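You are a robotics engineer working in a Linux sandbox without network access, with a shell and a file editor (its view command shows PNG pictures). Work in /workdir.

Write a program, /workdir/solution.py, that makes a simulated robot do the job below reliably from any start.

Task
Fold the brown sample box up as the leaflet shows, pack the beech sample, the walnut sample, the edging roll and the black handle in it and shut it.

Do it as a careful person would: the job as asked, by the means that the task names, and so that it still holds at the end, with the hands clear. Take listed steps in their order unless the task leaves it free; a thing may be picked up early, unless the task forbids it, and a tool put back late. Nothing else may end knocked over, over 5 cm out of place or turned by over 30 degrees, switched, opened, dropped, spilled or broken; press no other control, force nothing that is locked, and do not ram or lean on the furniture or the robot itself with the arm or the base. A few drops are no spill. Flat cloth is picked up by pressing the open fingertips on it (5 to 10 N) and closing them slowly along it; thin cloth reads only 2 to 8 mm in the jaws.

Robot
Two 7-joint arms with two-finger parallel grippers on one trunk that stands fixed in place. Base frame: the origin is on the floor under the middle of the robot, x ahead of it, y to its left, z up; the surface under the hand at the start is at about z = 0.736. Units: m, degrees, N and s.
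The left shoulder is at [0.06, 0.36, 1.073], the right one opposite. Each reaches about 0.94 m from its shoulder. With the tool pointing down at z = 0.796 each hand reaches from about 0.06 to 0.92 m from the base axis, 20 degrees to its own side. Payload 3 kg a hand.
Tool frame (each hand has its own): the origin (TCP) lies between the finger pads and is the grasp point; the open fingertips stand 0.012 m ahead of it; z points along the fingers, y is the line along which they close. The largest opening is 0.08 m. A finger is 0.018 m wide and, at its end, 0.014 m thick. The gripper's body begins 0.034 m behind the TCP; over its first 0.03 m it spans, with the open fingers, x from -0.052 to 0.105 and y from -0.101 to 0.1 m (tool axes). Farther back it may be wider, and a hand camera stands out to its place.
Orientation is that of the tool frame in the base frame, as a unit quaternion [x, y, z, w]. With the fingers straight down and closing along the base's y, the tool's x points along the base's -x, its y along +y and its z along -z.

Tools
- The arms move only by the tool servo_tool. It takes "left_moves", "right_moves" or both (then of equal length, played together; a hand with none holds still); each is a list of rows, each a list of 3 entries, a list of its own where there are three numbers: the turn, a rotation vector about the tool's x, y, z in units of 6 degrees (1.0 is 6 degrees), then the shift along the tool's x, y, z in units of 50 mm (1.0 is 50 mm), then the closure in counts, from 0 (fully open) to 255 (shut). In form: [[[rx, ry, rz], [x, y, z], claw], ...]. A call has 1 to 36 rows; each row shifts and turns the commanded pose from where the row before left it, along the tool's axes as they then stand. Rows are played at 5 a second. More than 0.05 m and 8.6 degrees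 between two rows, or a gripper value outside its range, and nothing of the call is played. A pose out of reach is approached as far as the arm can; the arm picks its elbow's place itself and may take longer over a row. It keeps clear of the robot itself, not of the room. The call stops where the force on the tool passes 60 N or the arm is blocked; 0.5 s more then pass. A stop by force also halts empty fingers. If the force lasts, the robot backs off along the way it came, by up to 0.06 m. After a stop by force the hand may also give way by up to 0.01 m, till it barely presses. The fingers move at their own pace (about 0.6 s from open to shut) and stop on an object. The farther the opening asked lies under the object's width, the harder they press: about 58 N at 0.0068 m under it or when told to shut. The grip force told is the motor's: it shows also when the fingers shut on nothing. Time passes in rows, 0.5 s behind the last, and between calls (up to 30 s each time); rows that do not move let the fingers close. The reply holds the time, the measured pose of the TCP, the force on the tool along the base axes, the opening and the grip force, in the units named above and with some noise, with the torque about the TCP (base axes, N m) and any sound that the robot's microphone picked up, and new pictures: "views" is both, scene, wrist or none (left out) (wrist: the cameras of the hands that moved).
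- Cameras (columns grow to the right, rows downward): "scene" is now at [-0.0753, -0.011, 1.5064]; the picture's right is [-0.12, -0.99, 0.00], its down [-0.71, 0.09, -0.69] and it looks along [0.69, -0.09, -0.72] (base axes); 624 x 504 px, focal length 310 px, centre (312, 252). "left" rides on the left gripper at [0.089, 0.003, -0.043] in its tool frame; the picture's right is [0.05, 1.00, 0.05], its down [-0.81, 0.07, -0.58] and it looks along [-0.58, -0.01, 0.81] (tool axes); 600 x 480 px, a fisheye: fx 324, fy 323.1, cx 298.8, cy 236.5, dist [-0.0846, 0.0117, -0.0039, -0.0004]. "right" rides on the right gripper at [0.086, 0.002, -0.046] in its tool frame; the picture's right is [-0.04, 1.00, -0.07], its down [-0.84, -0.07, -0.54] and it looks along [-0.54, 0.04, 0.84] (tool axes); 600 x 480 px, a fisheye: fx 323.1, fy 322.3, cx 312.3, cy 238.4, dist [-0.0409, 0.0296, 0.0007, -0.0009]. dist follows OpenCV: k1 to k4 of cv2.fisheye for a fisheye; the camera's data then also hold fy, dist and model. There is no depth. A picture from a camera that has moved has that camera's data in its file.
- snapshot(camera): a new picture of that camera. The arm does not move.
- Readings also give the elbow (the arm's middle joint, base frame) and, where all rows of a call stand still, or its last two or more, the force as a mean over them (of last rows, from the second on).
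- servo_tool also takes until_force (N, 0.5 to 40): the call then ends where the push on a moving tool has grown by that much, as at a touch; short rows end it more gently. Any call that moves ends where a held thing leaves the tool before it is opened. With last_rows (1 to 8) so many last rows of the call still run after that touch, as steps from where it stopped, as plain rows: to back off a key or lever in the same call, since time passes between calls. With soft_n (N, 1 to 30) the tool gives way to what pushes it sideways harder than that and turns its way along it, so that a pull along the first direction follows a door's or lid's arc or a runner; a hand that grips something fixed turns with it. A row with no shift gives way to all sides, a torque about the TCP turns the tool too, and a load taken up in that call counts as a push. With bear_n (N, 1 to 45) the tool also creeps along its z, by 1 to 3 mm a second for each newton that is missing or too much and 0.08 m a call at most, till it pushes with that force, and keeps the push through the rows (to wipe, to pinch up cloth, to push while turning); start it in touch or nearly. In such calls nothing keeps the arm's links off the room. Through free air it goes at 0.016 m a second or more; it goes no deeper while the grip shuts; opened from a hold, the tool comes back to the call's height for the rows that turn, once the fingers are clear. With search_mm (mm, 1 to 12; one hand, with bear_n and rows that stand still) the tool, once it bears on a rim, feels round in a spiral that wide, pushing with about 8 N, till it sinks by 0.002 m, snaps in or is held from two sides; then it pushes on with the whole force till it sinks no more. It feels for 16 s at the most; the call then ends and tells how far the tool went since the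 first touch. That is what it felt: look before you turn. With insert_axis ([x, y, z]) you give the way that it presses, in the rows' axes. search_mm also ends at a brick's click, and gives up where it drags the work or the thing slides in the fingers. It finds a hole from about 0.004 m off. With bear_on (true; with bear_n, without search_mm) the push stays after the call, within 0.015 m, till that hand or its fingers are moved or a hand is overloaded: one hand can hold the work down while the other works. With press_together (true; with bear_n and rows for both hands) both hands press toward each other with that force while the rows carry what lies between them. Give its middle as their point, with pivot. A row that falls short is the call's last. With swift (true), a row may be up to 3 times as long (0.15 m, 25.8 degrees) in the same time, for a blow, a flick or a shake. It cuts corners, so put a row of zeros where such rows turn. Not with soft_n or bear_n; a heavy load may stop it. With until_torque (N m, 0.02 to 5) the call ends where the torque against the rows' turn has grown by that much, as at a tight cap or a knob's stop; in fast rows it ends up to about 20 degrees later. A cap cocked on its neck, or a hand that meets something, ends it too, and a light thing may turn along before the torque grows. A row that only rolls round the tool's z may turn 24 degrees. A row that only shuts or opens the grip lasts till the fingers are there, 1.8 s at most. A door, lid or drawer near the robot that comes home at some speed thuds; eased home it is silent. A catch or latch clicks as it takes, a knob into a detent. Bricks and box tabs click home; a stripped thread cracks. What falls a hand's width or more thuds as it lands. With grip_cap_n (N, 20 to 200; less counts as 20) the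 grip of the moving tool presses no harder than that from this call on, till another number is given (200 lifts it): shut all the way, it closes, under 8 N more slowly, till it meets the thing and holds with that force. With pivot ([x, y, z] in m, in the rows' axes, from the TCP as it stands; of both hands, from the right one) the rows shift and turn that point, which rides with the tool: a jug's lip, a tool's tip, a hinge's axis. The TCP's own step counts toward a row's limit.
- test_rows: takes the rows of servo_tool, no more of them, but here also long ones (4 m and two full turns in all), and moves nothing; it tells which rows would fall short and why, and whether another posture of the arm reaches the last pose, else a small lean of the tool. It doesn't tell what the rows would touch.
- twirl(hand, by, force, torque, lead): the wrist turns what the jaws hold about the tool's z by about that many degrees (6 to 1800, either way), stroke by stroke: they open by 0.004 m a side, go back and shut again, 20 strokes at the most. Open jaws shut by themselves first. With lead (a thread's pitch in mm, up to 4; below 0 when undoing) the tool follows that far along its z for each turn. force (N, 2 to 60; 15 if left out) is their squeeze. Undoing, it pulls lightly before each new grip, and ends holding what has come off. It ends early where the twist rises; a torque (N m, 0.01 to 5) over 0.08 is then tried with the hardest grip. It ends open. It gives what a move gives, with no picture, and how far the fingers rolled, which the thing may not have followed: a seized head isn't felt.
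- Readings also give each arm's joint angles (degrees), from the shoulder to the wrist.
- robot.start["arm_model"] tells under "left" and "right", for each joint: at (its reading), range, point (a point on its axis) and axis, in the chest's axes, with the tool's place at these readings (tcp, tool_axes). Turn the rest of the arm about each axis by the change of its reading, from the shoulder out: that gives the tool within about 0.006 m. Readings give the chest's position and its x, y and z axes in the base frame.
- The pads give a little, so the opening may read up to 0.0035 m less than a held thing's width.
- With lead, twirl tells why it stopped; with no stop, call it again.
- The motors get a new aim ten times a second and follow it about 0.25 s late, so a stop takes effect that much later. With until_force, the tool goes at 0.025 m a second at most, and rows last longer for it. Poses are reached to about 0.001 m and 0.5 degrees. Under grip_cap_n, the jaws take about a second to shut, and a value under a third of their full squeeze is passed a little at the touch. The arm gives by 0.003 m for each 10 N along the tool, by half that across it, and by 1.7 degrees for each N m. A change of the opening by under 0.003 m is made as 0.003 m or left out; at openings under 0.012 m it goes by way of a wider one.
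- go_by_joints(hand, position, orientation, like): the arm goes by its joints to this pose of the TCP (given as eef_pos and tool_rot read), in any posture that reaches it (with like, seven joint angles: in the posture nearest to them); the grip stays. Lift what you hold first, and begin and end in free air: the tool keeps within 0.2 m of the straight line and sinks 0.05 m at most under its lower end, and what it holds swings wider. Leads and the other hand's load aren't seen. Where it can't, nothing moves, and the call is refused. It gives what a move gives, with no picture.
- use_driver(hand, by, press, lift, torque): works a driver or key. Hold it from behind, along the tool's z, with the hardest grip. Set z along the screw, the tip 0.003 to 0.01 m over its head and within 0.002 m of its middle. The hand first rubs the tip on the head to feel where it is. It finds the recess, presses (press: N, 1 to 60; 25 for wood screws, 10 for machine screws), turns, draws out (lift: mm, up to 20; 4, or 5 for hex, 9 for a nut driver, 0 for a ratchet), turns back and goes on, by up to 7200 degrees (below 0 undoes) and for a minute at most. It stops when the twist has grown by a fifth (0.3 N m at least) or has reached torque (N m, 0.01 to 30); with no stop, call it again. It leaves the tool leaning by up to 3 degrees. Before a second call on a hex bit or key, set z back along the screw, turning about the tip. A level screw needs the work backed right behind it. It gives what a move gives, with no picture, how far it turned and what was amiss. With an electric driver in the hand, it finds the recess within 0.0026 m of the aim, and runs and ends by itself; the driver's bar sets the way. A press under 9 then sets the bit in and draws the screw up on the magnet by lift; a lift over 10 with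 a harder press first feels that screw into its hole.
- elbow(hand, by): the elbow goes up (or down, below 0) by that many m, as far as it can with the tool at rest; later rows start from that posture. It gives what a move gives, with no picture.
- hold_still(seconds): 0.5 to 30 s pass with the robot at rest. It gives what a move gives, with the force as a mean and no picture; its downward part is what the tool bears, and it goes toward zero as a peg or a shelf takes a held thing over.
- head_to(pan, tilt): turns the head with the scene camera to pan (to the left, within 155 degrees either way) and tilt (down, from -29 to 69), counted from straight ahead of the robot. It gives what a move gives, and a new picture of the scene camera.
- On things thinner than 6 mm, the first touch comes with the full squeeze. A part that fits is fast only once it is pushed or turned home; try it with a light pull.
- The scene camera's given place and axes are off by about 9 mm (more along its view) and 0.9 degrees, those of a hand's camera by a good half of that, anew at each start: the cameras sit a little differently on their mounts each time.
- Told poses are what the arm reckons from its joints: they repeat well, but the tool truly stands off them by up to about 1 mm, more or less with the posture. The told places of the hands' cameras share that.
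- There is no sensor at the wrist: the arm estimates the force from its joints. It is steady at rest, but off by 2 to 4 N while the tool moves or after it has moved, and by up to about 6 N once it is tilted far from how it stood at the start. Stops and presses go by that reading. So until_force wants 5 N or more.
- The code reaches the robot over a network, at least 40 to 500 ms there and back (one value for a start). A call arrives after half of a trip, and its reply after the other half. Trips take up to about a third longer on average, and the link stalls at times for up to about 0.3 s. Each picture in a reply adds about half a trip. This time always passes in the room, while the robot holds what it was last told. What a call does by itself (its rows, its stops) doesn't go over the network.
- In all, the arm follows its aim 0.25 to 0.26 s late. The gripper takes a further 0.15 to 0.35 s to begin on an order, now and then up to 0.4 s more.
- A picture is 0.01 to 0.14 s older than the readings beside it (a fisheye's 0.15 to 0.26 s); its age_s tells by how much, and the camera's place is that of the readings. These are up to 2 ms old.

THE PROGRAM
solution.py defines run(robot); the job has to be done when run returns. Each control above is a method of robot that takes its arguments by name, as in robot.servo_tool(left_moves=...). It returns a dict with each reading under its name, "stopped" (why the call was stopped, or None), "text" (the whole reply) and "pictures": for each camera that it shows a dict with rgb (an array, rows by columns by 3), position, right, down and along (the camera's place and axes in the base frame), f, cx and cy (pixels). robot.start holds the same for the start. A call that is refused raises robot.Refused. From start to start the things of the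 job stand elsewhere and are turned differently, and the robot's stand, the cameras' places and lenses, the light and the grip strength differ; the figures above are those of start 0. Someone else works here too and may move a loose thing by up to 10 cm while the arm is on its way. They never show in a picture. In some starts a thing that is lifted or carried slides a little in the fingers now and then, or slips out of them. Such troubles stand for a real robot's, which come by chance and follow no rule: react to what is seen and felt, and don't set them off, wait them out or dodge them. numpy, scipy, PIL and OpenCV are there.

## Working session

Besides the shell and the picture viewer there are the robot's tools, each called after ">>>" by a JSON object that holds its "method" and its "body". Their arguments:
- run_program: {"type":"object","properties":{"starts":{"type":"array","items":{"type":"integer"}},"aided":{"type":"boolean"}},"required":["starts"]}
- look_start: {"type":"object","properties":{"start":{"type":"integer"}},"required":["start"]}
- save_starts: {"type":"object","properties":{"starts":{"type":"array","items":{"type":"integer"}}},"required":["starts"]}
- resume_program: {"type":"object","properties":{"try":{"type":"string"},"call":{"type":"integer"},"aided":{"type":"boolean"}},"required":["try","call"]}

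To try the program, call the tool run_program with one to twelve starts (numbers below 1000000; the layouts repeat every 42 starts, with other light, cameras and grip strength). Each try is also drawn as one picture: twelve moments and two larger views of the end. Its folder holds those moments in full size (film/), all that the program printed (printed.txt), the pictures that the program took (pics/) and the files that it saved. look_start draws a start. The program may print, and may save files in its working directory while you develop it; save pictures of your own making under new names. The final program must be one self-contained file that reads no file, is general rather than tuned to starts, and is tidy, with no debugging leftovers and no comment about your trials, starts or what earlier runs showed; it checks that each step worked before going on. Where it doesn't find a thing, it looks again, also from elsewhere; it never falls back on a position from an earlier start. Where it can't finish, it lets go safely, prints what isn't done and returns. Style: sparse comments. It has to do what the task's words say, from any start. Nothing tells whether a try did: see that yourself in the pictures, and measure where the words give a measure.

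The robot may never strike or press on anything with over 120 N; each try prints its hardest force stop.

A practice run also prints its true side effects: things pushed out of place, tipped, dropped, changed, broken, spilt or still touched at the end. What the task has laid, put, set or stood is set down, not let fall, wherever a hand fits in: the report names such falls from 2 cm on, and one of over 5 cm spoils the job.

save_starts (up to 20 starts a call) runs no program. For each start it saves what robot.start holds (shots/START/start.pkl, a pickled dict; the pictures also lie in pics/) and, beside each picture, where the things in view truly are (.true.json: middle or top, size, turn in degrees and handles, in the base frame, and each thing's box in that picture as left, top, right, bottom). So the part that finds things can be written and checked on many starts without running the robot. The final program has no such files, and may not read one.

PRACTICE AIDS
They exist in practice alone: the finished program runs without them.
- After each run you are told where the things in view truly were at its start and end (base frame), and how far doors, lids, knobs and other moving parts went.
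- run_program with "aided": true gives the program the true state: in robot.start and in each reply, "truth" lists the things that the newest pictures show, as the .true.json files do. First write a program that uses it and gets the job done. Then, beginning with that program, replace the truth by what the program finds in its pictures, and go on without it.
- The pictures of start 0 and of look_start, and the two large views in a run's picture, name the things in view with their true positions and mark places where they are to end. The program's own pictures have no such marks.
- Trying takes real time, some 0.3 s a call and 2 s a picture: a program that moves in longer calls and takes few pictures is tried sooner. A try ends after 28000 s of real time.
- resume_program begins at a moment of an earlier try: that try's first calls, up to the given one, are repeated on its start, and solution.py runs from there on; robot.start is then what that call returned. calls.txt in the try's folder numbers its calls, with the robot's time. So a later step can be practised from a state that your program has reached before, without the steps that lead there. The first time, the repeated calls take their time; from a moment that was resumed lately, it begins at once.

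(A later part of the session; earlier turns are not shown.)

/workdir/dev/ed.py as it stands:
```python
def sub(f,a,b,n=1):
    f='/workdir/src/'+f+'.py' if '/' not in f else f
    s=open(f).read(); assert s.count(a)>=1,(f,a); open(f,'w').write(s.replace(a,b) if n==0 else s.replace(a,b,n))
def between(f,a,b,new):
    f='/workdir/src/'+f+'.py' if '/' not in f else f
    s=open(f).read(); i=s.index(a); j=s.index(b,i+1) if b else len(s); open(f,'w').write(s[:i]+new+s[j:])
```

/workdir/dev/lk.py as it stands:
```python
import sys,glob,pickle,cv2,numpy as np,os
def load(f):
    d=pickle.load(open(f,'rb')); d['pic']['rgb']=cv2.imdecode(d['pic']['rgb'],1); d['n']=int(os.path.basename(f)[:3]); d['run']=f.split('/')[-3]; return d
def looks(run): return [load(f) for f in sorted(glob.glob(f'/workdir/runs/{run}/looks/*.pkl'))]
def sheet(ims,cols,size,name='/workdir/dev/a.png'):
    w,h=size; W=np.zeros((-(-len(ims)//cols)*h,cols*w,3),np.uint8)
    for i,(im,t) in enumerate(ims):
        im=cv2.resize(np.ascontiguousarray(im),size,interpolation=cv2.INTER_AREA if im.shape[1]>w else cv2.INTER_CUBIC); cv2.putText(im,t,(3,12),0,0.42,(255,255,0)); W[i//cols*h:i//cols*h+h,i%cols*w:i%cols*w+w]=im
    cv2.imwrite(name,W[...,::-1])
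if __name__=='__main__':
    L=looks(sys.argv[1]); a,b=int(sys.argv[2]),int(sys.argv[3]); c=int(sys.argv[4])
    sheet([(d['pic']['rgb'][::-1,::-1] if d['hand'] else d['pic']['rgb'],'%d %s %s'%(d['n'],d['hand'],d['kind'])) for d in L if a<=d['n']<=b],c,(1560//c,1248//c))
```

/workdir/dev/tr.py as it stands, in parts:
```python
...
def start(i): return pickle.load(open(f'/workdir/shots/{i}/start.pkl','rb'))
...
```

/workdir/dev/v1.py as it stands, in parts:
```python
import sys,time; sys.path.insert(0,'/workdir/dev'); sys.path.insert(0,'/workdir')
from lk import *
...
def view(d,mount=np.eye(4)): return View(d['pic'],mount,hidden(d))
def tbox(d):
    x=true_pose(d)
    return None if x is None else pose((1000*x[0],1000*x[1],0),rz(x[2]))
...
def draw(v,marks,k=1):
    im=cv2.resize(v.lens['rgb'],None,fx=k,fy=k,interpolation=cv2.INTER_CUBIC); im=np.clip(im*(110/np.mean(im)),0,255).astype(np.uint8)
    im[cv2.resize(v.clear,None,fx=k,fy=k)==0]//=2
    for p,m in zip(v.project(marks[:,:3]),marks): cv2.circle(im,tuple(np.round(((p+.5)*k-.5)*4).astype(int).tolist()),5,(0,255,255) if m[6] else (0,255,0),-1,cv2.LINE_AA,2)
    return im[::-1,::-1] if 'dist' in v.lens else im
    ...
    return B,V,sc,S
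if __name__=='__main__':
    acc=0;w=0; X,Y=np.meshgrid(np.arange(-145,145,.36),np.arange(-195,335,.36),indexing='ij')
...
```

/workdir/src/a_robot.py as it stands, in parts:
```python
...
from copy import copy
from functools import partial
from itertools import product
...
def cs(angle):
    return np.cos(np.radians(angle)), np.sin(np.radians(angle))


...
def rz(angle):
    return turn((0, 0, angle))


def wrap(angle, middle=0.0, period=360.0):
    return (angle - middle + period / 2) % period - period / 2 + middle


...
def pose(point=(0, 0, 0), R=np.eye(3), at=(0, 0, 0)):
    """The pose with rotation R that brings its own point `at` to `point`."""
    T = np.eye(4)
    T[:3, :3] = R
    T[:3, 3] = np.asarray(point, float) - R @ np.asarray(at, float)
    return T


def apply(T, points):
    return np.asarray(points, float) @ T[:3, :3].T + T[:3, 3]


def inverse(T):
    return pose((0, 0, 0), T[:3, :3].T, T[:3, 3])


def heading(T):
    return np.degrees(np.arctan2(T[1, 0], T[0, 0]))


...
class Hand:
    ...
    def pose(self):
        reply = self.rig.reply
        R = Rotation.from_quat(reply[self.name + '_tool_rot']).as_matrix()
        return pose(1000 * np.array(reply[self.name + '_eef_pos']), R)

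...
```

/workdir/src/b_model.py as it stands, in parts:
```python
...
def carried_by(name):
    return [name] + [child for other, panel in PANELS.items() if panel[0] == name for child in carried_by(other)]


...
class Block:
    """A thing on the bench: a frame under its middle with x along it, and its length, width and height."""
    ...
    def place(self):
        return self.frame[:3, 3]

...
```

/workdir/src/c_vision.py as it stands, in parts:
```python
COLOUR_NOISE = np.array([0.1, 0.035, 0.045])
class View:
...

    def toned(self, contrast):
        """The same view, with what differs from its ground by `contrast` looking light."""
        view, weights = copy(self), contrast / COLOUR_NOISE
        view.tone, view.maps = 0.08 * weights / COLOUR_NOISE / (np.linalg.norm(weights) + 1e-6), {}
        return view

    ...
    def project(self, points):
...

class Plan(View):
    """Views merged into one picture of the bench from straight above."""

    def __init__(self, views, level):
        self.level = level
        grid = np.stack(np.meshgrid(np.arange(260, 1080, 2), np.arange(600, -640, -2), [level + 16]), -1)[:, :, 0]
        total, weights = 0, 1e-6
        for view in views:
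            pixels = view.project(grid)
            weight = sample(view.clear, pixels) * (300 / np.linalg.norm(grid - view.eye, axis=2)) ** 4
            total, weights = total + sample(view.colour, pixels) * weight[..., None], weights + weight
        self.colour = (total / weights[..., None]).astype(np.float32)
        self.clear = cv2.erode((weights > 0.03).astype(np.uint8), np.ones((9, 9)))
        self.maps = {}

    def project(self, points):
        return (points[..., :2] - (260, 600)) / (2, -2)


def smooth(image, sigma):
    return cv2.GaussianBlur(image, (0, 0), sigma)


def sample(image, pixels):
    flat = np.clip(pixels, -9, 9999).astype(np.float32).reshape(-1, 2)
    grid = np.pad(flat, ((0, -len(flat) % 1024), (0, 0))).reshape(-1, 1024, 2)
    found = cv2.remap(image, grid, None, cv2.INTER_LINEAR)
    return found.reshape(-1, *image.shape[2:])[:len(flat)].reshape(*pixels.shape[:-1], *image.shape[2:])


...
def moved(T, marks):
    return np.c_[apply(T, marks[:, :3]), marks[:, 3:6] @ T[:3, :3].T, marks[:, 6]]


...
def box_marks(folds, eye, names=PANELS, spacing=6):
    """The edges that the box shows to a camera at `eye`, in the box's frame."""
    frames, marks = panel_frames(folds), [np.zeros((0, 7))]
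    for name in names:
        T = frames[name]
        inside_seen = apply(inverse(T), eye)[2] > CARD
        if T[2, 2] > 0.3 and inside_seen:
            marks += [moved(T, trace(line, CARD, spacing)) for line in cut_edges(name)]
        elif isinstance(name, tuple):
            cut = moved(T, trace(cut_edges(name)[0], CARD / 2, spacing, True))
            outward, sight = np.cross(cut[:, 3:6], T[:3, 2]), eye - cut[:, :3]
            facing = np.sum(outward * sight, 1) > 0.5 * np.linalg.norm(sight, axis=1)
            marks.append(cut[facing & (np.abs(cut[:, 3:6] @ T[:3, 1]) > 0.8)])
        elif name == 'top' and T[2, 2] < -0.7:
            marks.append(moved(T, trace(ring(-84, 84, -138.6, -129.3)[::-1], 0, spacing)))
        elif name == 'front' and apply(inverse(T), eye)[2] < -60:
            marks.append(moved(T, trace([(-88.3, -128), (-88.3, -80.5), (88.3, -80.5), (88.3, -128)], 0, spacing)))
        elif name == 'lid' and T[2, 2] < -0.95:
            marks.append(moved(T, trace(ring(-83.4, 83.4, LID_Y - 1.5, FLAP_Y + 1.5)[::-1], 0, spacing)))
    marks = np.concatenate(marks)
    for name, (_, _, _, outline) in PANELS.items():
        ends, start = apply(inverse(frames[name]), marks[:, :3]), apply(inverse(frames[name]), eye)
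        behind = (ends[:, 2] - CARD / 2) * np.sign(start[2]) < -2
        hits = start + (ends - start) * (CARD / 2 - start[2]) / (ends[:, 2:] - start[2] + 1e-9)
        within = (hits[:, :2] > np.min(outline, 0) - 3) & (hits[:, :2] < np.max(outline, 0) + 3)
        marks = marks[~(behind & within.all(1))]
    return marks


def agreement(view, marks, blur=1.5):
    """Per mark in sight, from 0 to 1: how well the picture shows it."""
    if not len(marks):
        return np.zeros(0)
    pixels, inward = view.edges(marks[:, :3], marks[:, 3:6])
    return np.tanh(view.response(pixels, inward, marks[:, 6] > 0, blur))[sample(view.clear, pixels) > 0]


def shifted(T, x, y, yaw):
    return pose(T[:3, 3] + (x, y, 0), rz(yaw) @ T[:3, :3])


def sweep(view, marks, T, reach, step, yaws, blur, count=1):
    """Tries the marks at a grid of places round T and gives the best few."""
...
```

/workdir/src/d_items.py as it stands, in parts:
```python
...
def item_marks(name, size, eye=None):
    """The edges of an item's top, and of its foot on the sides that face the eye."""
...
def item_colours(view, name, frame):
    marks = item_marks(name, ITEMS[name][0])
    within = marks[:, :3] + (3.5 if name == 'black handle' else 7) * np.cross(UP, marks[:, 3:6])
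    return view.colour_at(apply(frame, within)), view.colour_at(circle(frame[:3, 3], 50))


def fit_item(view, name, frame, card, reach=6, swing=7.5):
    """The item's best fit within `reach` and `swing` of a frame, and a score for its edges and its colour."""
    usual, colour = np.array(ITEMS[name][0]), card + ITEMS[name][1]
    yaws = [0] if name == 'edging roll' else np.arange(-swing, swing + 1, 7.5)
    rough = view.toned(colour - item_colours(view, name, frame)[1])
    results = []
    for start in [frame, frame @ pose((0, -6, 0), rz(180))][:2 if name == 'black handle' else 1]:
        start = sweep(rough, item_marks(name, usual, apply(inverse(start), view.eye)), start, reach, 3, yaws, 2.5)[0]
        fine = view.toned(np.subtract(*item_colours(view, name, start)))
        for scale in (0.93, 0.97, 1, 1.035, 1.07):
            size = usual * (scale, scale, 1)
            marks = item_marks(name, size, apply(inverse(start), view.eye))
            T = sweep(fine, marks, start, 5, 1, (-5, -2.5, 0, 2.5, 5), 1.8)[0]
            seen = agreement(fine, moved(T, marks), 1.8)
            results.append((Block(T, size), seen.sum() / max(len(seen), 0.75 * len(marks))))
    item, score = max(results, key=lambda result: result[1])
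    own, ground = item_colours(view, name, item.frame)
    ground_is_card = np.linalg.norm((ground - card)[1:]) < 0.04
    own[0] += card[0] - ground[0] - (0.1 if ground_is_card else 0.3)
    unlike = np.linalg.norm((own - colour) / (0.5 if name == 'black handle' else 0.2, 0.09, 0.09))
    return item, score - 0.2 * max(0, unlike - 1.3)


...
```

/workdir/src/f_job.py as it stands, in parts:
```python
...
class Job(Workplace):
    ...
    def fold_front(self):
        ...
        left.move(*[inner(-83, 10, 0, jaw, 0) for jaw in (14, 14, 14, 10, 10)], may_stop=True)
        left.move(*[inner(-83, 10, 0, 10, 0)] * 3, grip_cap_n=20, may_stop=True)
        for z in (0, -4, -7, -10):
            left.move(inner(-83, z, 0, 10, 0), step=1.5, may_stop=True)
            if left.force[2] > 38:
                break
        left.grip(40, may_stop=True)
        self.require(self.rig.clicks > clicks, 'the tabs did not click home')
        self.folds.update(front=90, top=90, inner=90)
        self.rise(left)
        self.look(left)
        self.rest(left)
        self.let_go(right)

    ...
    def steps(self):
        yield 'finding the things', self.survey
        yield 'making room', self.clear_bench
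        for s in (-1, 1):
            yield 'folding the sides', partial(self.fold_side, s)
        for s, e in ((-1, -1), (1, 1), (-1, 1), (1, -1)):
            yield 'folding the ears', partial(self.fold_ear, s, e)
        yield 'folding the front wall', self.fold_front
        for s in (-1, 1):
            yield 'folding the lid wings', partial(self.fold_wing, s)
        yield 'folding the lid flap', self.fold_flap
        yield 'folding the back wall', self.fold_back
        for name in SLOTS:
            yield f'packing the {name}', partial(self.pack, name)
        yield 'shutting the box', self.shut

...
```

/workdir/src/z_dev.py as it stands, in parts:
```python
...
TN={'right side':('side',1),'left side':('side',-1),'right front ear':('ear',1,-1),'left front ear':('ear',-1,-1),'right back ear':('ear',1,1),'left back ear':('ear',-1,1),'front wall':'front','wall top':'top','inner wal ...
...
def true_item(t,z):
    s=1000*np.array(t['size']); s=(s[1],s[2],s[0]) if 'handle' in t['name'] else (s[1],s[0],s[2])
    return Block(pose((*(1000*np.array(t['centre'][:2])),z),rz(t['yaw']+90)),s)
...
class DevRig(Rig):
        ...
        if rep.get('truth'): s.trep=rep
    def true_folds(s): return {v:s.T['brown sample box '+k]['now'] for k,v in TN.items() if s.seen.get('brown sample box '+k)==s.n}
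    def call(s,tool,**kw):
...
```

```bash
cd /workdir; dev/p 6 | sed 's/lding the ears/ear/; s/ding the sides/side/; s/ the lid wings/wing/'
```

```text
== /workdir/runs/055_start0
  ! 16 STOP stopped in row 13 (left hand): the force on the tool changed by as much as was asked; the commanded pose now lies on the
0 ing the things c41 t67 0.88 z 0.8 [-0.3 -1.4  0. ] body(11, 15)
1 making room c83 t142
2 side c116 t202 side-=92/92
3 side c160 t277 side+=88/89
4 ear c182 t319 side-=84/85 ear--=90/88
5 ear c204 t360 side+=82/83 ear++=90/92
6 ear c227 t404 side-=84/85 ear-+=88/89
7 ear c249 t444 side+=86/85 ear+-=88/87
  ! 288 heard: click, click
  ! 295 look err [-5.1 -2.   0.1] 0.74
8 the front wall c299 t522 grips(9, 283)
  ! 303 look err [ 3. -0.  1.] 0.57
  ! 313 look err [ 3.3 -0.   1.2] 0.55
  ! 336 right hand  row 5 (row 5: the arm would meet the other arm; short by 0.013 m and 4.0 degrees)
9 wing c341 t594 wing-=92/93 body(11, 319)
10 wing c370 t649 wing+=90/93
  ! 375 look err [ 4.8 -1.5  0.7] 0.67
  ! 385 look err [ 5.1 -1.2  0.1] 0.66
  ! 396 look err [ 2.7 -0.8  0.5] 0.72
  ! 411 look err [2.1 2.6 0.5] 0.69
11 g the lid flap c414 t726 flap=62/59
  ! 417 look err [ 5.4 -0.9  0.1] 0.50
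  ! 434 look err [-4.1 -0.9 -0. ] 0.63
12  the back wall c435 t769 back=46/42
  ! 450 STOP stopped in row 6 (right hand): the force on the tool changed by as much as was asked; the commanded pose now lies on the
  ! 455 look err [-4.1 -0.6 -0.1] 0.57
  FAILED 457 the beech sample does not lie clear inside the box
13 e beech sample c461 t800
FAILED stop
real 933
== /workdir/runs/055_start2
  ! 18 STOP stopped in row 13 (left hand): the force on the tool changed by as much as was asked; the commanded pose now lies on the
0 ing the things c44 t69 0.87 z 0.1 [-0.7 -0.8 -0. ] body(11, 17)
  ! 103 see black handle err [11. -8.] 0
1 making room c106 t176
2 side c140 t240 side-=92/93
3 side c184 t323 side+=10/0 side+=90/90
4 ear c207 t365 side-=84/84 ear--=88/88
5 ear c230 t408 side+=82/82 ear++=88/89
6 ear c253 t453 side-=84/83 ear-+=90/90
  ! 274 look err [ 5.7  0.3 -0.5] 0.65
7 ear c275 t493 side+=90/83 ear+-=80/86
  ! 315 heard: click, click
  ! 321 look err [-4.4 -0.1  0.1] 0.81
8 the front wall c325 t571 grips(9, 309)
  ! 329 look err [ 6.1  1.3 -0.1] 0.48
  ! 339 look err [-4.7  1.   0.3] 0.39
9 wing c367 t642 wing-=92/94 body(11, 345)
10 wing c396 t698 wing+=92/94
  ! 401 look err [ 4.8 -0.9  0.2] 0.61
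  ! 411 look err [ 5.1 -2.1  0.5] 0.67
11 g the lid flap c439 t774 flap=6/0 flap=62/60
  ! 442 look err [ 5.2 -1.5  0.3] 0.53
  ! 459 look err [-6.1 -1.4  0.1] 0.63
12  the back wall c460 t818 back=50/42
  ! 481 look err [ 4.6 -1.6  0.2] 0.57
13 e beech sample c484 t854
  ! 505 look err [ 4.8 -1.3  0.1] 0.57
14  walnut sample c508 t888
  ! 527 look err [ 4.4 -1.4  0.2] 0.57
15 he edging roll c530 t918
  ! 559 black handle not seen
  ! 565 see black handle err [13. -6.] 0
  ! 568 see black handle err [13. -7.] 0
  ! 581 look err [ 4.8 -1.4  0.1] 0.57
  ! 583 see black handle err [0.9 0.8] -85
16 e black handle c584 t994
  FAILED 607 the lid jams
17 utting the box c611 t1034
FAILED stop
real 1170
== /workdir/runs/055_start3
  ! 16 STOP stopped in row 11 (left hand): the force on the tool changed by as much as was asked; the commanded pose now lies on the
0 ing the things c41 t64 0.91 z 0.4 [-1.   0.8  0.2] body(11, 15)
1 making room c63 t107
2 side c105 t183 side-=90/91
  ! 121 look err [ 3.3 -0.4  0.4] 0.73
  ! 131 look err [ 2.8 -1.1 -0.1] 0.89
3 side c149 t263 side+=10/0 side+=88/88
4 ear c172 t307 side-=84/84 ear--=88/88
5 ear c195 t350 side+=82/82 ear++=92/92
  ! 217 look err [3.  0.3 0.1] 0.87
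6 ear c218 t391 side-=84/84 ear-+=92/91
7 ear c240 t430 side+=84/84 ear+-=88/88
  ! 279 heard: click, click
  ! 286 look err [-5.8 -1.3 -0.2] 0.71
8 the front wall c290 t507 grips(9, 274)
  ! 294 look err [ 7.  -0.5  0.2] 0.59
  ! 304 look err [7.3 0.  0.4] 0.56
  ! 315 look err [ 2.5 -1.4  0. ] 0.86
  ! 327 right hand  row 5 (row 5: the arm would meet the other arm; short by 0.012 m and 3.0 degrees)
9 wing c332 t575 wing-=92/93
  ! 337 look err [ 6.8 -2.2  1.4] 0.71
10 wing c362 t628 wing+=72/91
  ! 367 look err [7.  0.  0.3] 0.70
  ! 377 look err [5.2 1.5 0.4] 0.70
  ! 403 look err [-0.2  3.4 -0. ] 0.73
11 g the lid flap c406 t700 flap=62/59
  ! 409 look err [ 4.8 -1.   1. ] 0.70
  ! 426 look err [4.7 1.6 0.3] 0.59
12  the back wall c427 t744 back=36
  ! 447 look err [4.3 1.4 0.1] 0.58
13 e beech sample c450 t775
  ! 457 walnut sample not seen
  ! 457 see walnut sample err [43.6 58.9] 3
  ! 463 walnut sample not seen
  ! 463 see walnut sample err [43.6 58.9] 3
  ! 477 missing ['walnut sample']
  ! 486 missing ['walnut sample']
  ! 517 look err [4.2 1.4 0.1] 0.58
14  walnut sample c520 t867
  ! 539 look err [-5.9  1.8  0.1] 0.54
15 he edging roll c542 t896
  ! 561 look err [4.3 1.8 0.3] 0.59
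  ! 563 see black handle err [-0.  -1.5] -84
16 e black handle c564 t926
   599 box moved [-4.3  9.7] 0.9
  ! 599 look err [-1.3  0.7  1.6] 0.58
  FAILED 599 the lid does not stay shut
17 utting the box c603 t992
FAILED stop
real 1143
== /workdir/runs/055_start9
  ! 18 STOP stopped in row 11 (left hand): the force on the tool changed by as much as was asked; the commanded pose now lies on the
0 ing the things c44 t70 0.84 z 0.3 [-0.4 -0.5  0. ] body(11, 17)
  ! 52 beech sample not seen
  ! 52 see beech sample err [ 56.5 -60.3] 0
  ! 58 beech sample not seen
  ! 58 see beech sample err [ 56.5 -60.3] 0
  ! 73 missing ['beech sample']
  ! 111 walnut sample not seen
  ! 120 walnut sample not seen
  ! 129 walnut sample not seen
  ! 138 walnut sample not seen
  ! 147 walnut sample not seen
1 making room c191 t260
2 side c225 t323 side-=8/0 side-=94/93
  ! 228 right hand  row 3 (row 3: the arm is stretched; short by 0.01 m and 0.0 degrees)
  ! 242 look err [-3.2  0.6 -0.6] 0.74
3 side c270 t408 side+=90/90
4 ear c292 t452 side-=84/85 ear--=88/86
  ! 315 look err [ 2.9 -0.1  0.5] 0.74
5 ear c316 t498 side+=86/83 ear++=90/90
6 ear c339 t541 side-=84/85 ear-+=88/90
7 ear c361 t584 side+=84/84 ear+-=86/86
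  ! 399 heard: click, click
  ! 406 look err [-4.  -0.8 -0.1] 0.68
8 the front wall c410 t662 grips(9, 394)
  ! 414 look err [3.4 0.8 0.1] 0.57
  ! 424 look err [3.4 0.6 0.3] 0.51
  ! 448 right hand  row 5 (row 5: the arm would meet the other arm; short by 0.012 m and 3.0 degrees)
9 wing c453 t737 wing-=92/94
10 wing c483 t795 wing+=90/92
  ! 488 look err [ 4.2 -0.3  0.8] 0.77
  ! 498 look err [ 4.4 -1.2  0.6] 0.70
  ! 524 look err [-0.4  3.8  0.1] 0.76
11 g the lid flap c527 t871 flap=10/0 flap=62/59
  ! 530 look err [ 4.6 -0.3  0.1] 0.58
  ! 547 look err [ 3.5 -0.3  0.2] 0.63
12  the back wall c548 t915 back=38/42
  ! 567 look err [ 3.2 -0.1  0.2] 0.60
13 e beech sample c570 t946
  ! 591 look err [3.5 0.  0.2] 0.60
14  walnut sample c594 t980
  ! 608 STOP stopped in row 6 (right hand): the force on the tool changed by as much as was asked; the commanded pose now lies on the
  ! 613 look err [ 3.5 -0.1  0.3] 0.58
15 he edging roll c616 t1009
  ! 635 look err [ 3.4 -0.   0.3] 0.58
  ! 637 see black handle err [-0.7  0.2] -82
16 e black handle c638 t1040
  FAILED 654 the box is not where it should be
17 utting the box c658 t1071
FAILED stop
real 1212
== /workdir/runs/055_start15
  ! 16 STOP stopped in row 12 (left hand): the force on the tool changed by as much as was asked; the commanded pose now lies on the
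0 ing the things c41 t62 0.89 z 0.4 [-0.3 -0.8  0.1] body(11, 15)
1 making room c63 t103
  ! 79 look err [-4.2  1.2  1.2] 0.93
2 side c97 t164 side-=12/0 side-=68/89 arms(19, 92)
3 side c143 t252 side+=88/90
4 ear c166 t294 side-=82/83 ear--=88/87
5 ear c189 t337 side+=82/83 ear++=88/91
6 ear c212 t379 side-=82/82 ear-+=88/90
  ! 233 look err [ 5.9 -0.6 -0.4] 0.66
7 ear c234 t417 side+=90/84 ear+-=82/87
  ! 272 heard: click, click
  ! 279 look err [-5.3 -1.1  0. ] 0.79
8 the front wall c283 t492 grips(10, 267)
  ! 287 look err [ 6.8  0.1 -0. ] 0.57
  ! 297 look err [-3.6  1.3 -1.2] 0.42
  ! 320 right hand  row 5 (row 5: the arm would meet the other arm; short by 0.011 m and 3.0 degrees)
9 wing c325 t563 wing-=92/93 body(11, 303)
10 wing c354 t616 wing+=90/93
  ! 359 look err [ 6.1 -0.7  1.2] 0.73
  ! 369 look err [-5.  -0.9 -0.9] 0.66
11 g the lid flap c399 t691 flap=14/0 flap=60/59
  ! 402 look err [ 6.9 -0.1  0.2] 0.58
  ! 419 look err [-5.4  0.2  0. ] 0.63
12  the back wall c420 t734 back=48/42
  ! 440 look err [-5.5 -0.3  0.1] 0.57
  FAILED 442 the beech sample does not lie clear inside the box
13 e beech sample c446 t763
FAILED stop
real 931
== /workdir/runs/055_start21
  ! 18 STOP stopped in row 13 (left hand): the force on the tool changed by as much as was asked; the commanded pose now lies on the
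  ! 42 search black handle err [ 2.3 -0.7] 13
0 ing the things c43 t69 0.82 z -0.1 [-0.4  0.7  0.2] body(11, 17)
  ! 87 see black handle err [0.8 0.6] 13
  ! 90 see black handle err [0.8 0.6] 15
1 making room c105 t179
2 side c139 t244 side-=88/90
3 side c185 t329 side+=10/0 side+=90/89
4 ear c207 t374 side-=82/83 ear--=88/88
5 ear c231 t420 side+=82/83 ear++=90/91
   236 box moved [ 8.  -0.4] 1.7
  ! 236 look err [8.6 0.2 1.8] 0.57
6 ear c254 t465 side-=82/83 ear-+=88/90
7 ear c276 t507 side+=84/84 ear+-=88/87
  ! 314 heard: click, click
  ! 321 look err [-4.1 -0.6  0.1] 0.73
8 the front wall c325 t587 grips(9, 309)
  ! 329 look err [6.4 1.3 0.3] 0.52
  ! 339 look err [6.9 1.1 0.4] 0.45
  ! 362 right hand  row 5 (row 5: the arm would meet the other arm; short by 0.008 m and 2.0 degrees)
9 wing c367 t660 wing-=92/93
10 wing c397 t717 wing+=90/92
  ! 402 look err [ 5.7 -0.4  0.3] 0.65
  ! 412 look err [ 5.2 -1.3  0.6] 0.68
11 g the lid flap c441 t794 flap=6/0 flap=60/60
  ! 444 look err [ 5.3 -0.7  0.3] 0.64
  ! 461 look err [ 4.4 -0.7  0.3] 0.61
12  the back wall c462 t838 back=48/42
  ! 483 look err [-5.6 -0.8  0.2] 0.56
13 e beech sample c486 t872
  ! 505 look err [-5.6 -0.9  0.2] 0.56
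14  walnut sample c508 t901
  ! 527 look err [ 4.4 -0.5  0.5] 0.55
15 he edging roll c530 t930
  ! 549 look err [ 4.7 -0.4  0.3] 0.55
  ! 551 see black handle err [0.9 1.7] 80
16 e black handle c552 t961
  ! 568 look err [-1.8  2.5  1.4] 0.48
  FAILED 575 the lid jams
17 utting the box c579 t1000
FAILED stop
real 1174
```

```bash
cd /workdir && cat > dev/v5.py <<'E'
import sys; sys.path.insert(0,'/workdir/dev')
from v1 import *
def tfolds(d):
    f=dict(d['folds'])
    for t in d['truth'] or []:
        k=t['name'].replace('brown sample box ','')
        if k in TN: f[TN[k]]=t['now']
    return f
def tb(d):
    B=tbox(d)
    if B is not None: B[2,3]=d['box'][2,3]
    return B
def L(r,n): return load(glob.glob('/workdir/runs/%s/looks/%03d.pkl'%(r,n))[0])
def show(specs,cols=2,k=1.3,marks=True):
    ims=[]
    for r,n in specs:
        d=L(r,n); v=view(d,d['mount']); B=tb(d); B=d['box'] if B is None else B; f=tfolds(d)
        m=moved(B,box_marks(f,apply(inverse(B),v.eye)))
        ims.append((draw(v,m if marks else m[:0],k),'%s %d'%(r,n)))
    sheet(ims,cols,(int(600*k),int(480*k)))
if __name__=='__main__':
    show([(sys.argv[1],int(n)) for n in sys.argv[2:]])
E
python3 dev/v5.py 055_start21 321 329 402 483
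```

```text
(no output)
```

View /workdir/dev/a.png

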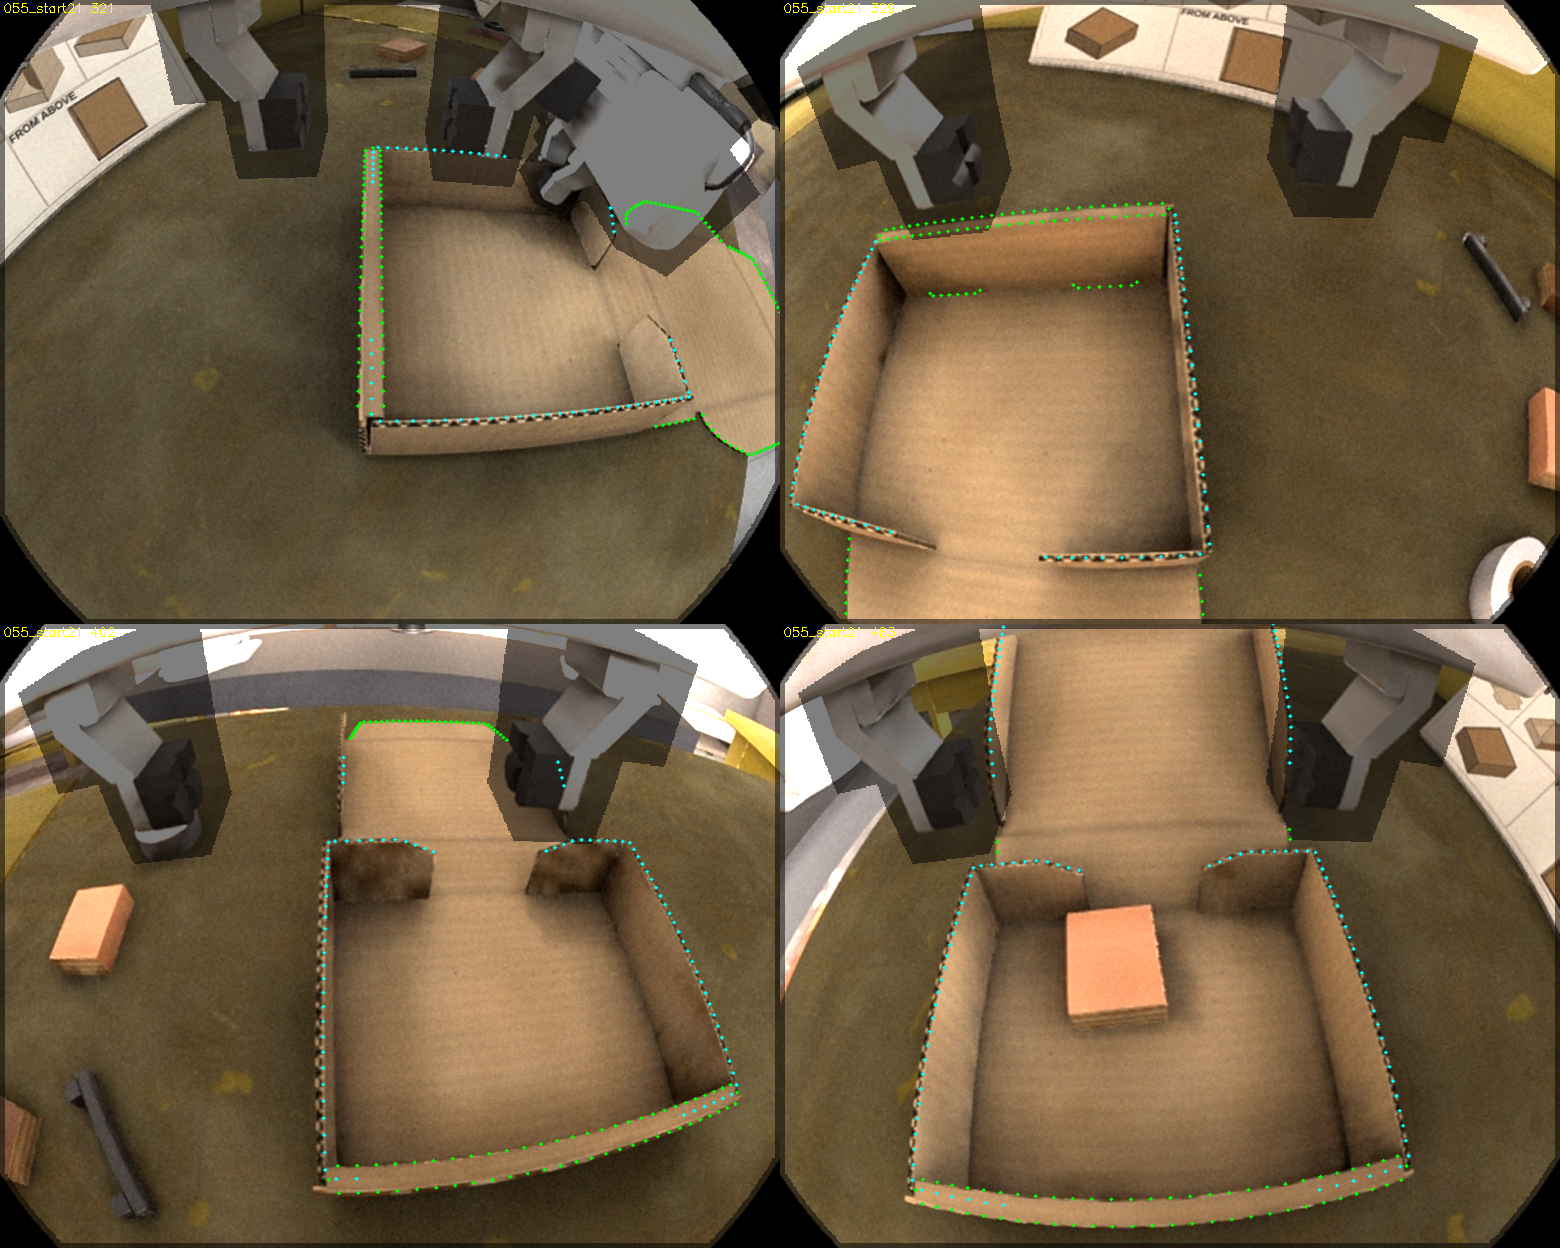

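```bash
cd /workdir && cat > dev/v6.py <<'E'
import sys; sys.path.insert(0,'/workdir/dev')
from v5 import *
def ierr(b,t,n):
    e=inverse(t.frame)@b.frame; return np.array([*e[:2,3],0 if 'roll' in n else wrap(heading(e),0,180),b.size[0]-t.size[0]])
def see(d):
    v=view(d,d['mount']); n=d['panels']; b,s=fit_item(v,n,d['items'][n][0],d['card'],15,30)
    t=true_item(d['T'][n],d['box'][2,3]); return v,n,b,s,t
if __name__=='__main__':
    ims=[]
    for a in sys.argv[1:]:
        r,k=a.split(':'); d=L('0'+r.replace('_','_start'),int(k)); v,n,b,s,t=see(d)
        m=moved(b.frame,item_marks(n,b.size,apply(inverse(b.frame),v.eye)))
        im=draw(v,m,2); c=((np.array([599,479])-v.project(b.place))*2).astype(int).clip(195,(1200-195,960-195))
        ims.append((im[c[1]-195:c[1]+195,c[0]-195:c[0]+195],'%s %.2f %s'%(a,s,ierr(b,t,n).round())))
        print(a,d['T'][n]['size'],d['T'][n].get('tilt'),np.round(np.array(item_colours(v,n,b.frame))-d['card'],2).tolist())
    sheet(ims,4,(390,390))
E
python3 dev/v6.py 55_2:103 55_2:559 55_2:565 55_2:583 55_9:111 55_9:120 55_21:87 55_21:90 55_21:551 55_9:637 55_0:457 55_3:563 | sed 's/0000[0-9]*//g; s/9999[0-9]*//g'
```

```text
55_2:103 [0.012, 0.08, 0.019] 90 [[-0.46, -0.05, -0.23], [0.11, -0.01, -0.23]]
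55_2:559 [0.012, 0.08, 0.019] 90 [[-0.46, -0.05, -0.23], [0.15, -0.01, -0.21]]
55_2:565 [0.012, 0.08, 0.019] 90 [[-0.34, -0.05, -0.21], [0.18, -0.01, -0.23]]
55_2:583 [0.012, 0.08, 0.019] 90 [[-0.36, -0.18, -0.28], [-0.14, -0.0, -0.02]]
55_9:111 [0.044, 0.059, 0.019] 0 [[-0.25, 0.07, -0.17], [-0.37, 0.02, -0.15]]
55_9:120 [0.044, 0.059, 0.019] 0 [[-0.15, 0.07, -0.17], [-0.27, 0.01, -0.15]]
55_21:87 [0.013, 0.083, 0.02] 83 [[-0.68, -0.15, -0.25], [-0.64, -0.05, 0.05]]
55_21:90 [0.013, 0.083, 0.02] 83 [[-0.67, -0.12, -0.25], [-0.68, -0.05, 0.10]]
55_21:551 [0.013, 0.083, 0.02] 90 [[-0.70, -0.15, -0.25], [-0.47, 0.00, -0.01]]
55_9:637 [0.012, 0.077, 0.021] 90 [[-0.40, -0.18, -0.3], [-0.25, -0.01, -0.05]]
55_0:457 [0.045, 0.06, 0.019] 0 [[0.17, 0.12, -0.09], [-0.21, 0.00, -0.01]]
55_3:563 [0.011, 0.075, 0.021] 90 [[-0.62, -0.15, -0.23], [-0.6, -0.00, -0.02]]
```

View /workdir/dev/a.png

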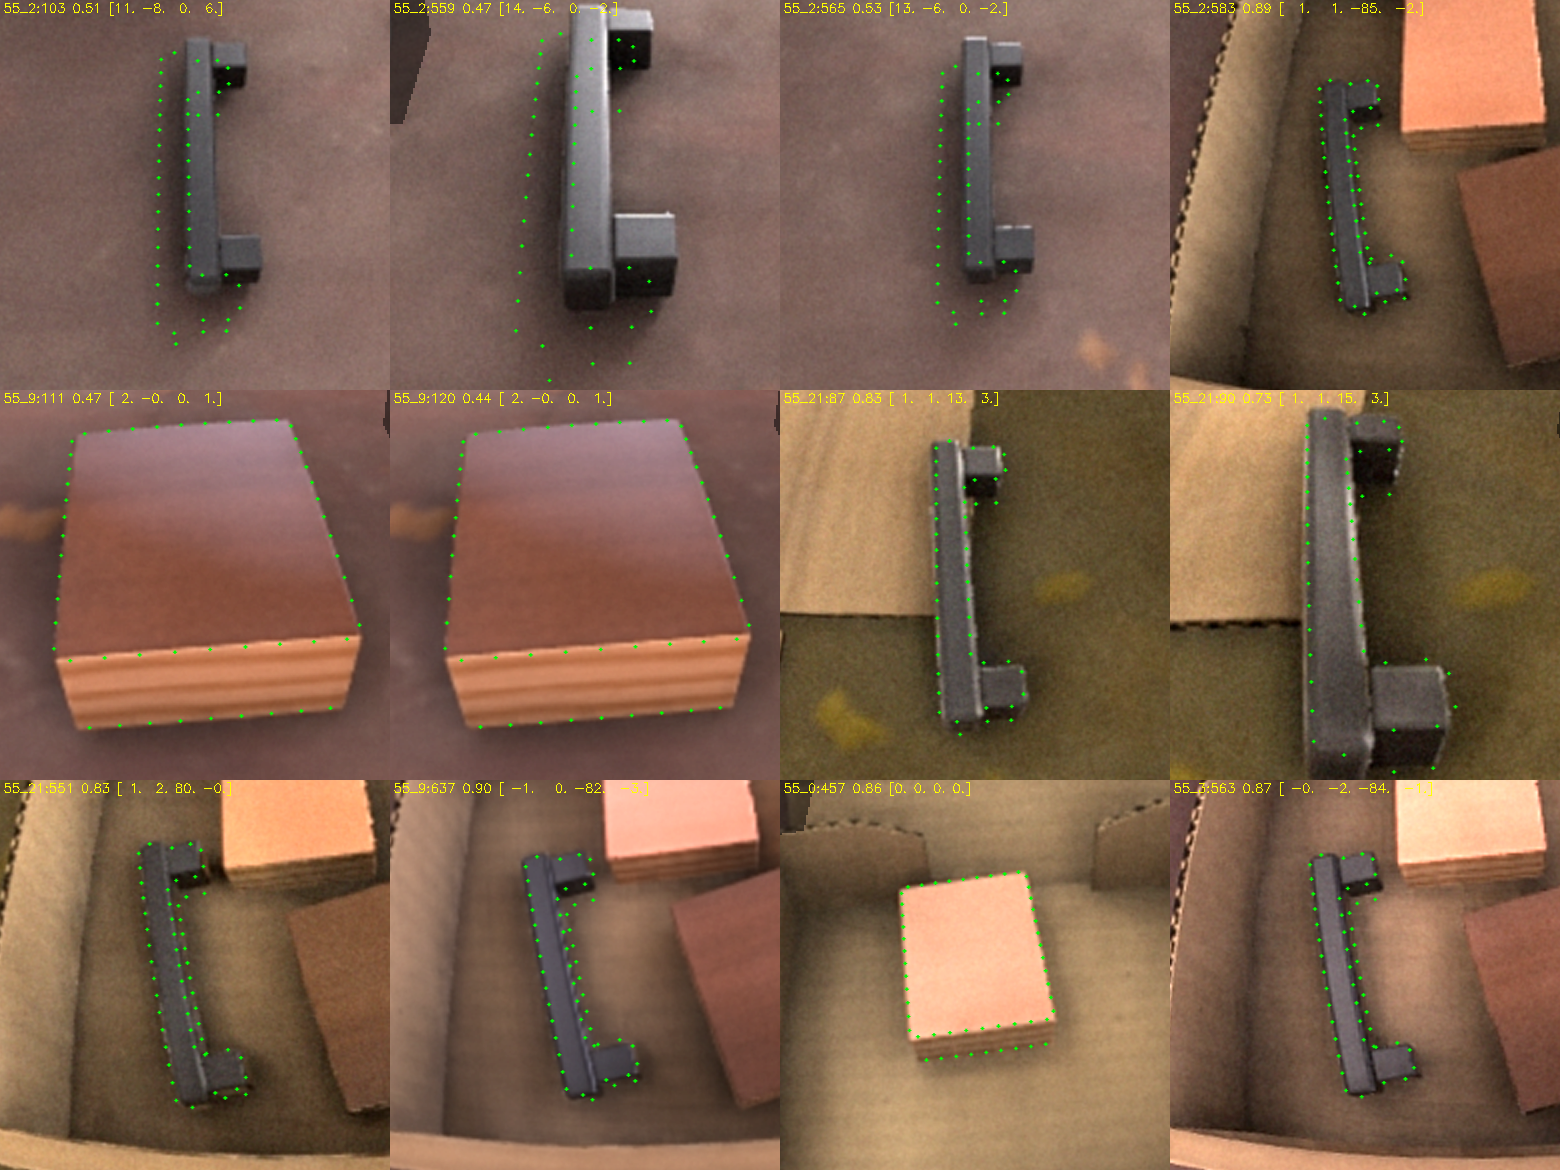

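```bash
cd /workdir && python3 - <<'E'
import sys; sys.path.insert(0,'dev')
from ed import *
sub('c_vision',"np.sign(start[2]) < -2","np.sign(start[2]) < -1.2")
sub('f_job',"""        self.folds.update(front=90, top=90, inner=90)
""","""        self.folds.update({name: 90 for wall in ('front', ('side', 1), ('side', -1)) for name in carried_by(wall)})
""")
sub('c_vision',"class Plan(View):",'''class Contours(View):
    """A view that responds to any sharp edge, whatever lies on its two sides."""

    def __init__(self, view):
        vars(self).update(vars(view), maps={})
        detail = smooth(self.colour, 1.1) - smooth(self.colour, 3.5)
        dy, dx = np.gradient(detail, axis=(0, 1))
        grain = np.median(np.hypot(dx, dy)[self.clear > 0], axis=0) + GRAIN * COLOUR_NOISE
        doubled = (((dx + 1j * dy) / grain) ** 2).sum(2)
        doubled *= self.clear / (np.abs(doubled) + SAT)
        self.field = np.dstack([doubled.real, doubled.imag]).astype(np.float32)

    def response(self, pixels, inward, fluted, blur):
        if blur not in self.maps:
            self.maps[blur] = smooth(self.field, blur) * np.hypot(blur, 2)
        found, doubled = sample(self.maps[blur], pixels), (inward[..., 0] + 1j * inward[..., 1]) ** 2
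        return np.maximum(found[..., 0] * doubled.real + found[..., 1] * doubled.imag - 0.1, 0)


GRAIN, SAT = 0.02, 20


class Plan(View):''')
E
cat > dev/v7.py <<'E'
import sys; sys.path.insert(0,'/workdir/dev')
from v6 import *
ims=[]
for a in sys.argv[1:]:
    r,k=a.split(':'); d=L('0'+r.replace('_','_start'),int(k)); v=view(d,d['mount']); c=Contours(v)
    f=smooth(c.field,1.0); m=np.hypot(f[...,0],f[...,1]); h=(np.degrees(np.arctan2(f[...,1],f[...,0]))%360/2).astype(np.uint8)
    ims.append((cv2.cvtColor(np.dstack([h,h*0+200,(255*np.tanh(np.maximum(m*2.2-.1,0))).astype(np.uint8)]),cv2.COLOR_HSV2RGB)[::-1,::-1],a))
sheet(ims,3,(520,416))
E
dev/build; python3 dev/v7.py 55_2:103 55_2:559 55_9:111 55_21:87 55_21:551 55_3:563
```

```text
(no output)
```

View /workdir/dev/a.png

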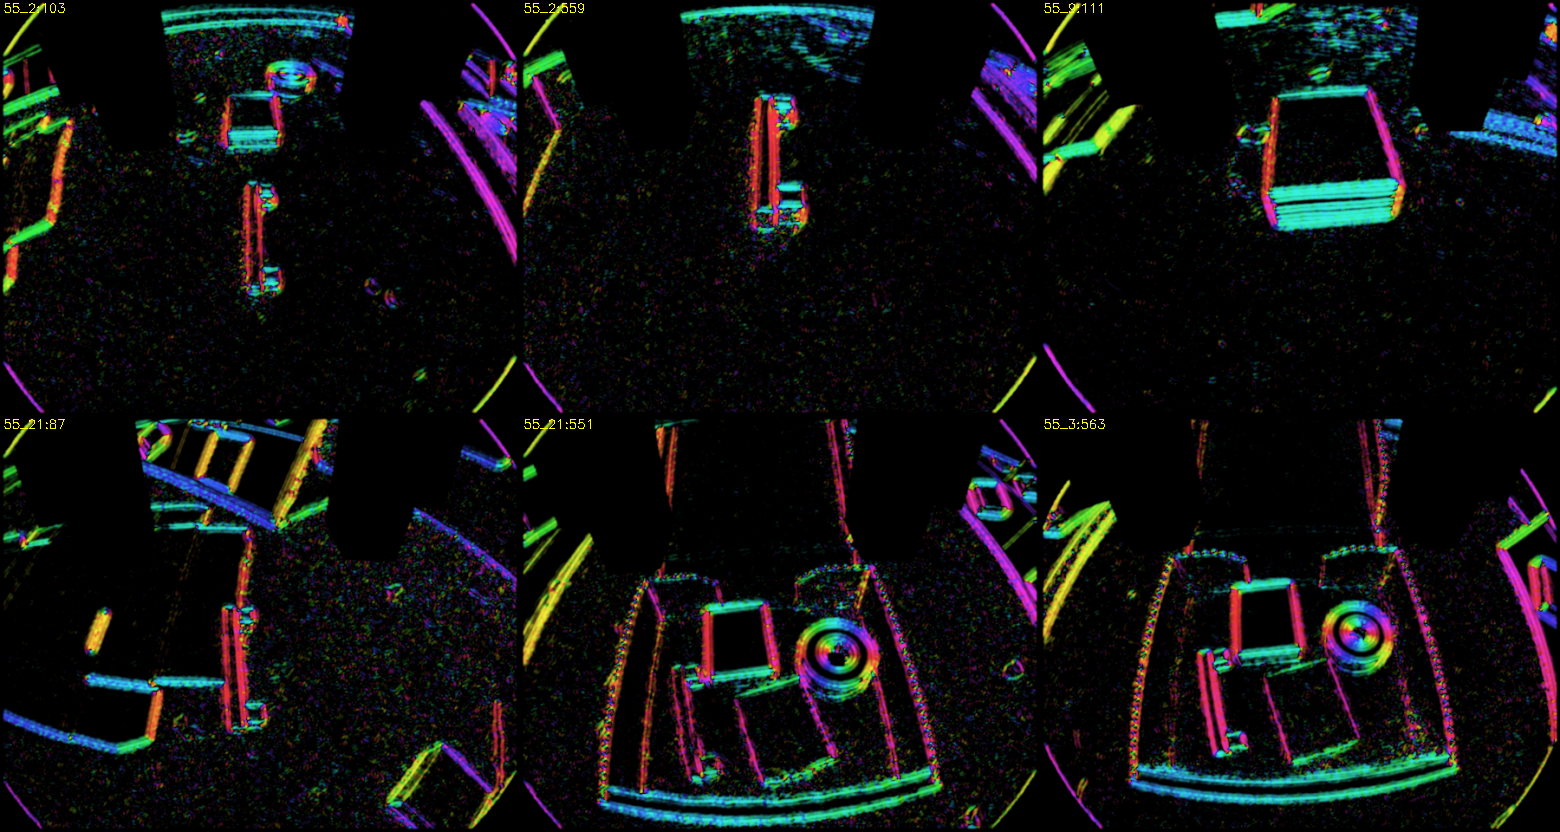

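```bash
cd /workdir && python3 - <<'E'
import sys; sys.path.insert(0,'dev')
from ed import *
between('c_vision',"        detail = smooth","        self.field","""        dy, dx = np.gradient(smooth(self.colour, 1.2), axis=(0, 1))
        grain = np.median(np.hypot(dx, dy)[self.clear > 0][::9], axis=0) + 0.02 * COLOUR_NOISE
        doubled = (((dx + 1j * dy) / grain) ** 2).sum(2)
        strength = np.sqrt(np.abs(doubled))
        ridge = np.maximum(strength - smooth(strength, 2.5), 0) ** 2
        doubled *= self.clear * ridge / (ridge + 1.5) / (strength ** 2 + 1e-6)
""")
sub('c_vision',"GRAIN, SAT = 0.02, 20\n\n\n","")
between('d_items',"    rough = view.toned","    item, score = max","""    contours, results = view.contours, []
    for start in [frame, frame @ pose((0, -6, 0), rz(180))][:2 if name == 'black handle' else 1]:
        marks = item_marks(name, usual, apply(inverse(start), view.eye))
        for guess, scale in product(sweep(contours, marks, start, reach, 2.5, yaws, 3.0, 2), (0.94, 0.98, 1.02, 1.06)):
            size = usual * (scale, scale, 1)
            marks = item_marks(name, size, apply(inverse(guess), view.eye))
            T = sweep(contours, marks, guess, 3, 1, (-5, -2.5, 0, 2.5, 5), 2.0)[0]
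            seen = agreement(contours, moved(T, marks), 2.0)
            results.append((Block(T, size), seen.sum() / max(len(seen), 0.75 * len(marks))))
""")
sub('c_vision',"""    def toned(self""","""    @cached_property
    def contours(self):
        return Contours(self)

    def toned(self""")
sub('a_robot',"from functools import partial","from functools import cached_property, partial")
E
cat > dev/v8.py <<'E'
import sys; sys.path.insert(0,'/workdir/dev')
from v6 import *
rng=np.random.default_rng(0); R={}; N={}; t0=time.time(); k=0
for r in sorted(glob.glob('/workdir/runs/'+sys.argv[1])):
    for d in looks(os.path.basename(r)):
        if d['kind']!='sees_item': continue
        v,n,b,s,t=see(d); k+=1; e=ierr(b,t,n); tag=d['run'][1:3]+'_'+d['run'][9:]+':%d'%d['n']
        there=np.linalg.norm(d['items'][n][0][:2,3]-t.place[:2])<22
        (R if there else N).setdefault(n,[]).append((s,np.hypot(*e[:2]),tag))
        if there and k%2:
            a=rng.uniform(0,360); F=shifted(t.frame,*(rng.uniform(35,70)*np.array(cs(a))),0); b,s=fit_item(v,n,F,d['card'],15,30)
            if np.linalg.norm(b.place-t.place)>10: N.setdefault(n,[]).append((s,0,tag))
for n in R:
    print(n,len(R[n]),'low',['%.2f %s'%(x[0],x[2]) for x in sorted(R[n])[:3]],'med %.2f'%np.median([x[0] for x in R[n]]),'err',['%.1f %s'%x[1:] for x in sorted(R[n],key=lambda x:-x[1])[:2]],'neg',['%.2f %s'%(x[0],x[2]) for x in sorted(N.get(n,[]))[::-1][:3]])
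print((time.time()-t0)/k)
E
dev/build; python3 dev/v8.py '055*'
```

```text
beech sample 25 low ['0.61 55_2:468', '0.73 55_15:428', '0.76 55_21:485'] med 0.84 err ['3.6 55_3:435', '2.7 55_9:555'] neg ['0.28 55_0:60', '0.24 55_15:442', '0.03 55_21:485']
black handle 26 low ['0.53 55_3:549', '0.55 55_0:68', '0.56 55_21:90'] med 0.65 err ['4.6 55_0:68', '2.6 55_3:563'] neg ['0.35 55_2:537', '0.30 55_2:91', '0.27 55_2:565']
edging roll 24 low ['0.78 55_15:48', '0.78 55_2:515', '0.79 55_21:70'] med 0.84 err ['3.2 55_2:515', '2.8 55_2:83'] neg ['-0.10 55_9:176', '-0.14 55_15:48', '-0.27 55_9:615']
walnut sample 35 low ['0.66 55_2:492', '0.70 55_9:129', '0.71 55_3:48'] med 0.79 err ['3.9 55_3:48', '3.2 55_3:504'] neg ['0.31 55_3:454', '0.12 55_3:45', '0.11 55_3:504']
0.12932401163536206
```

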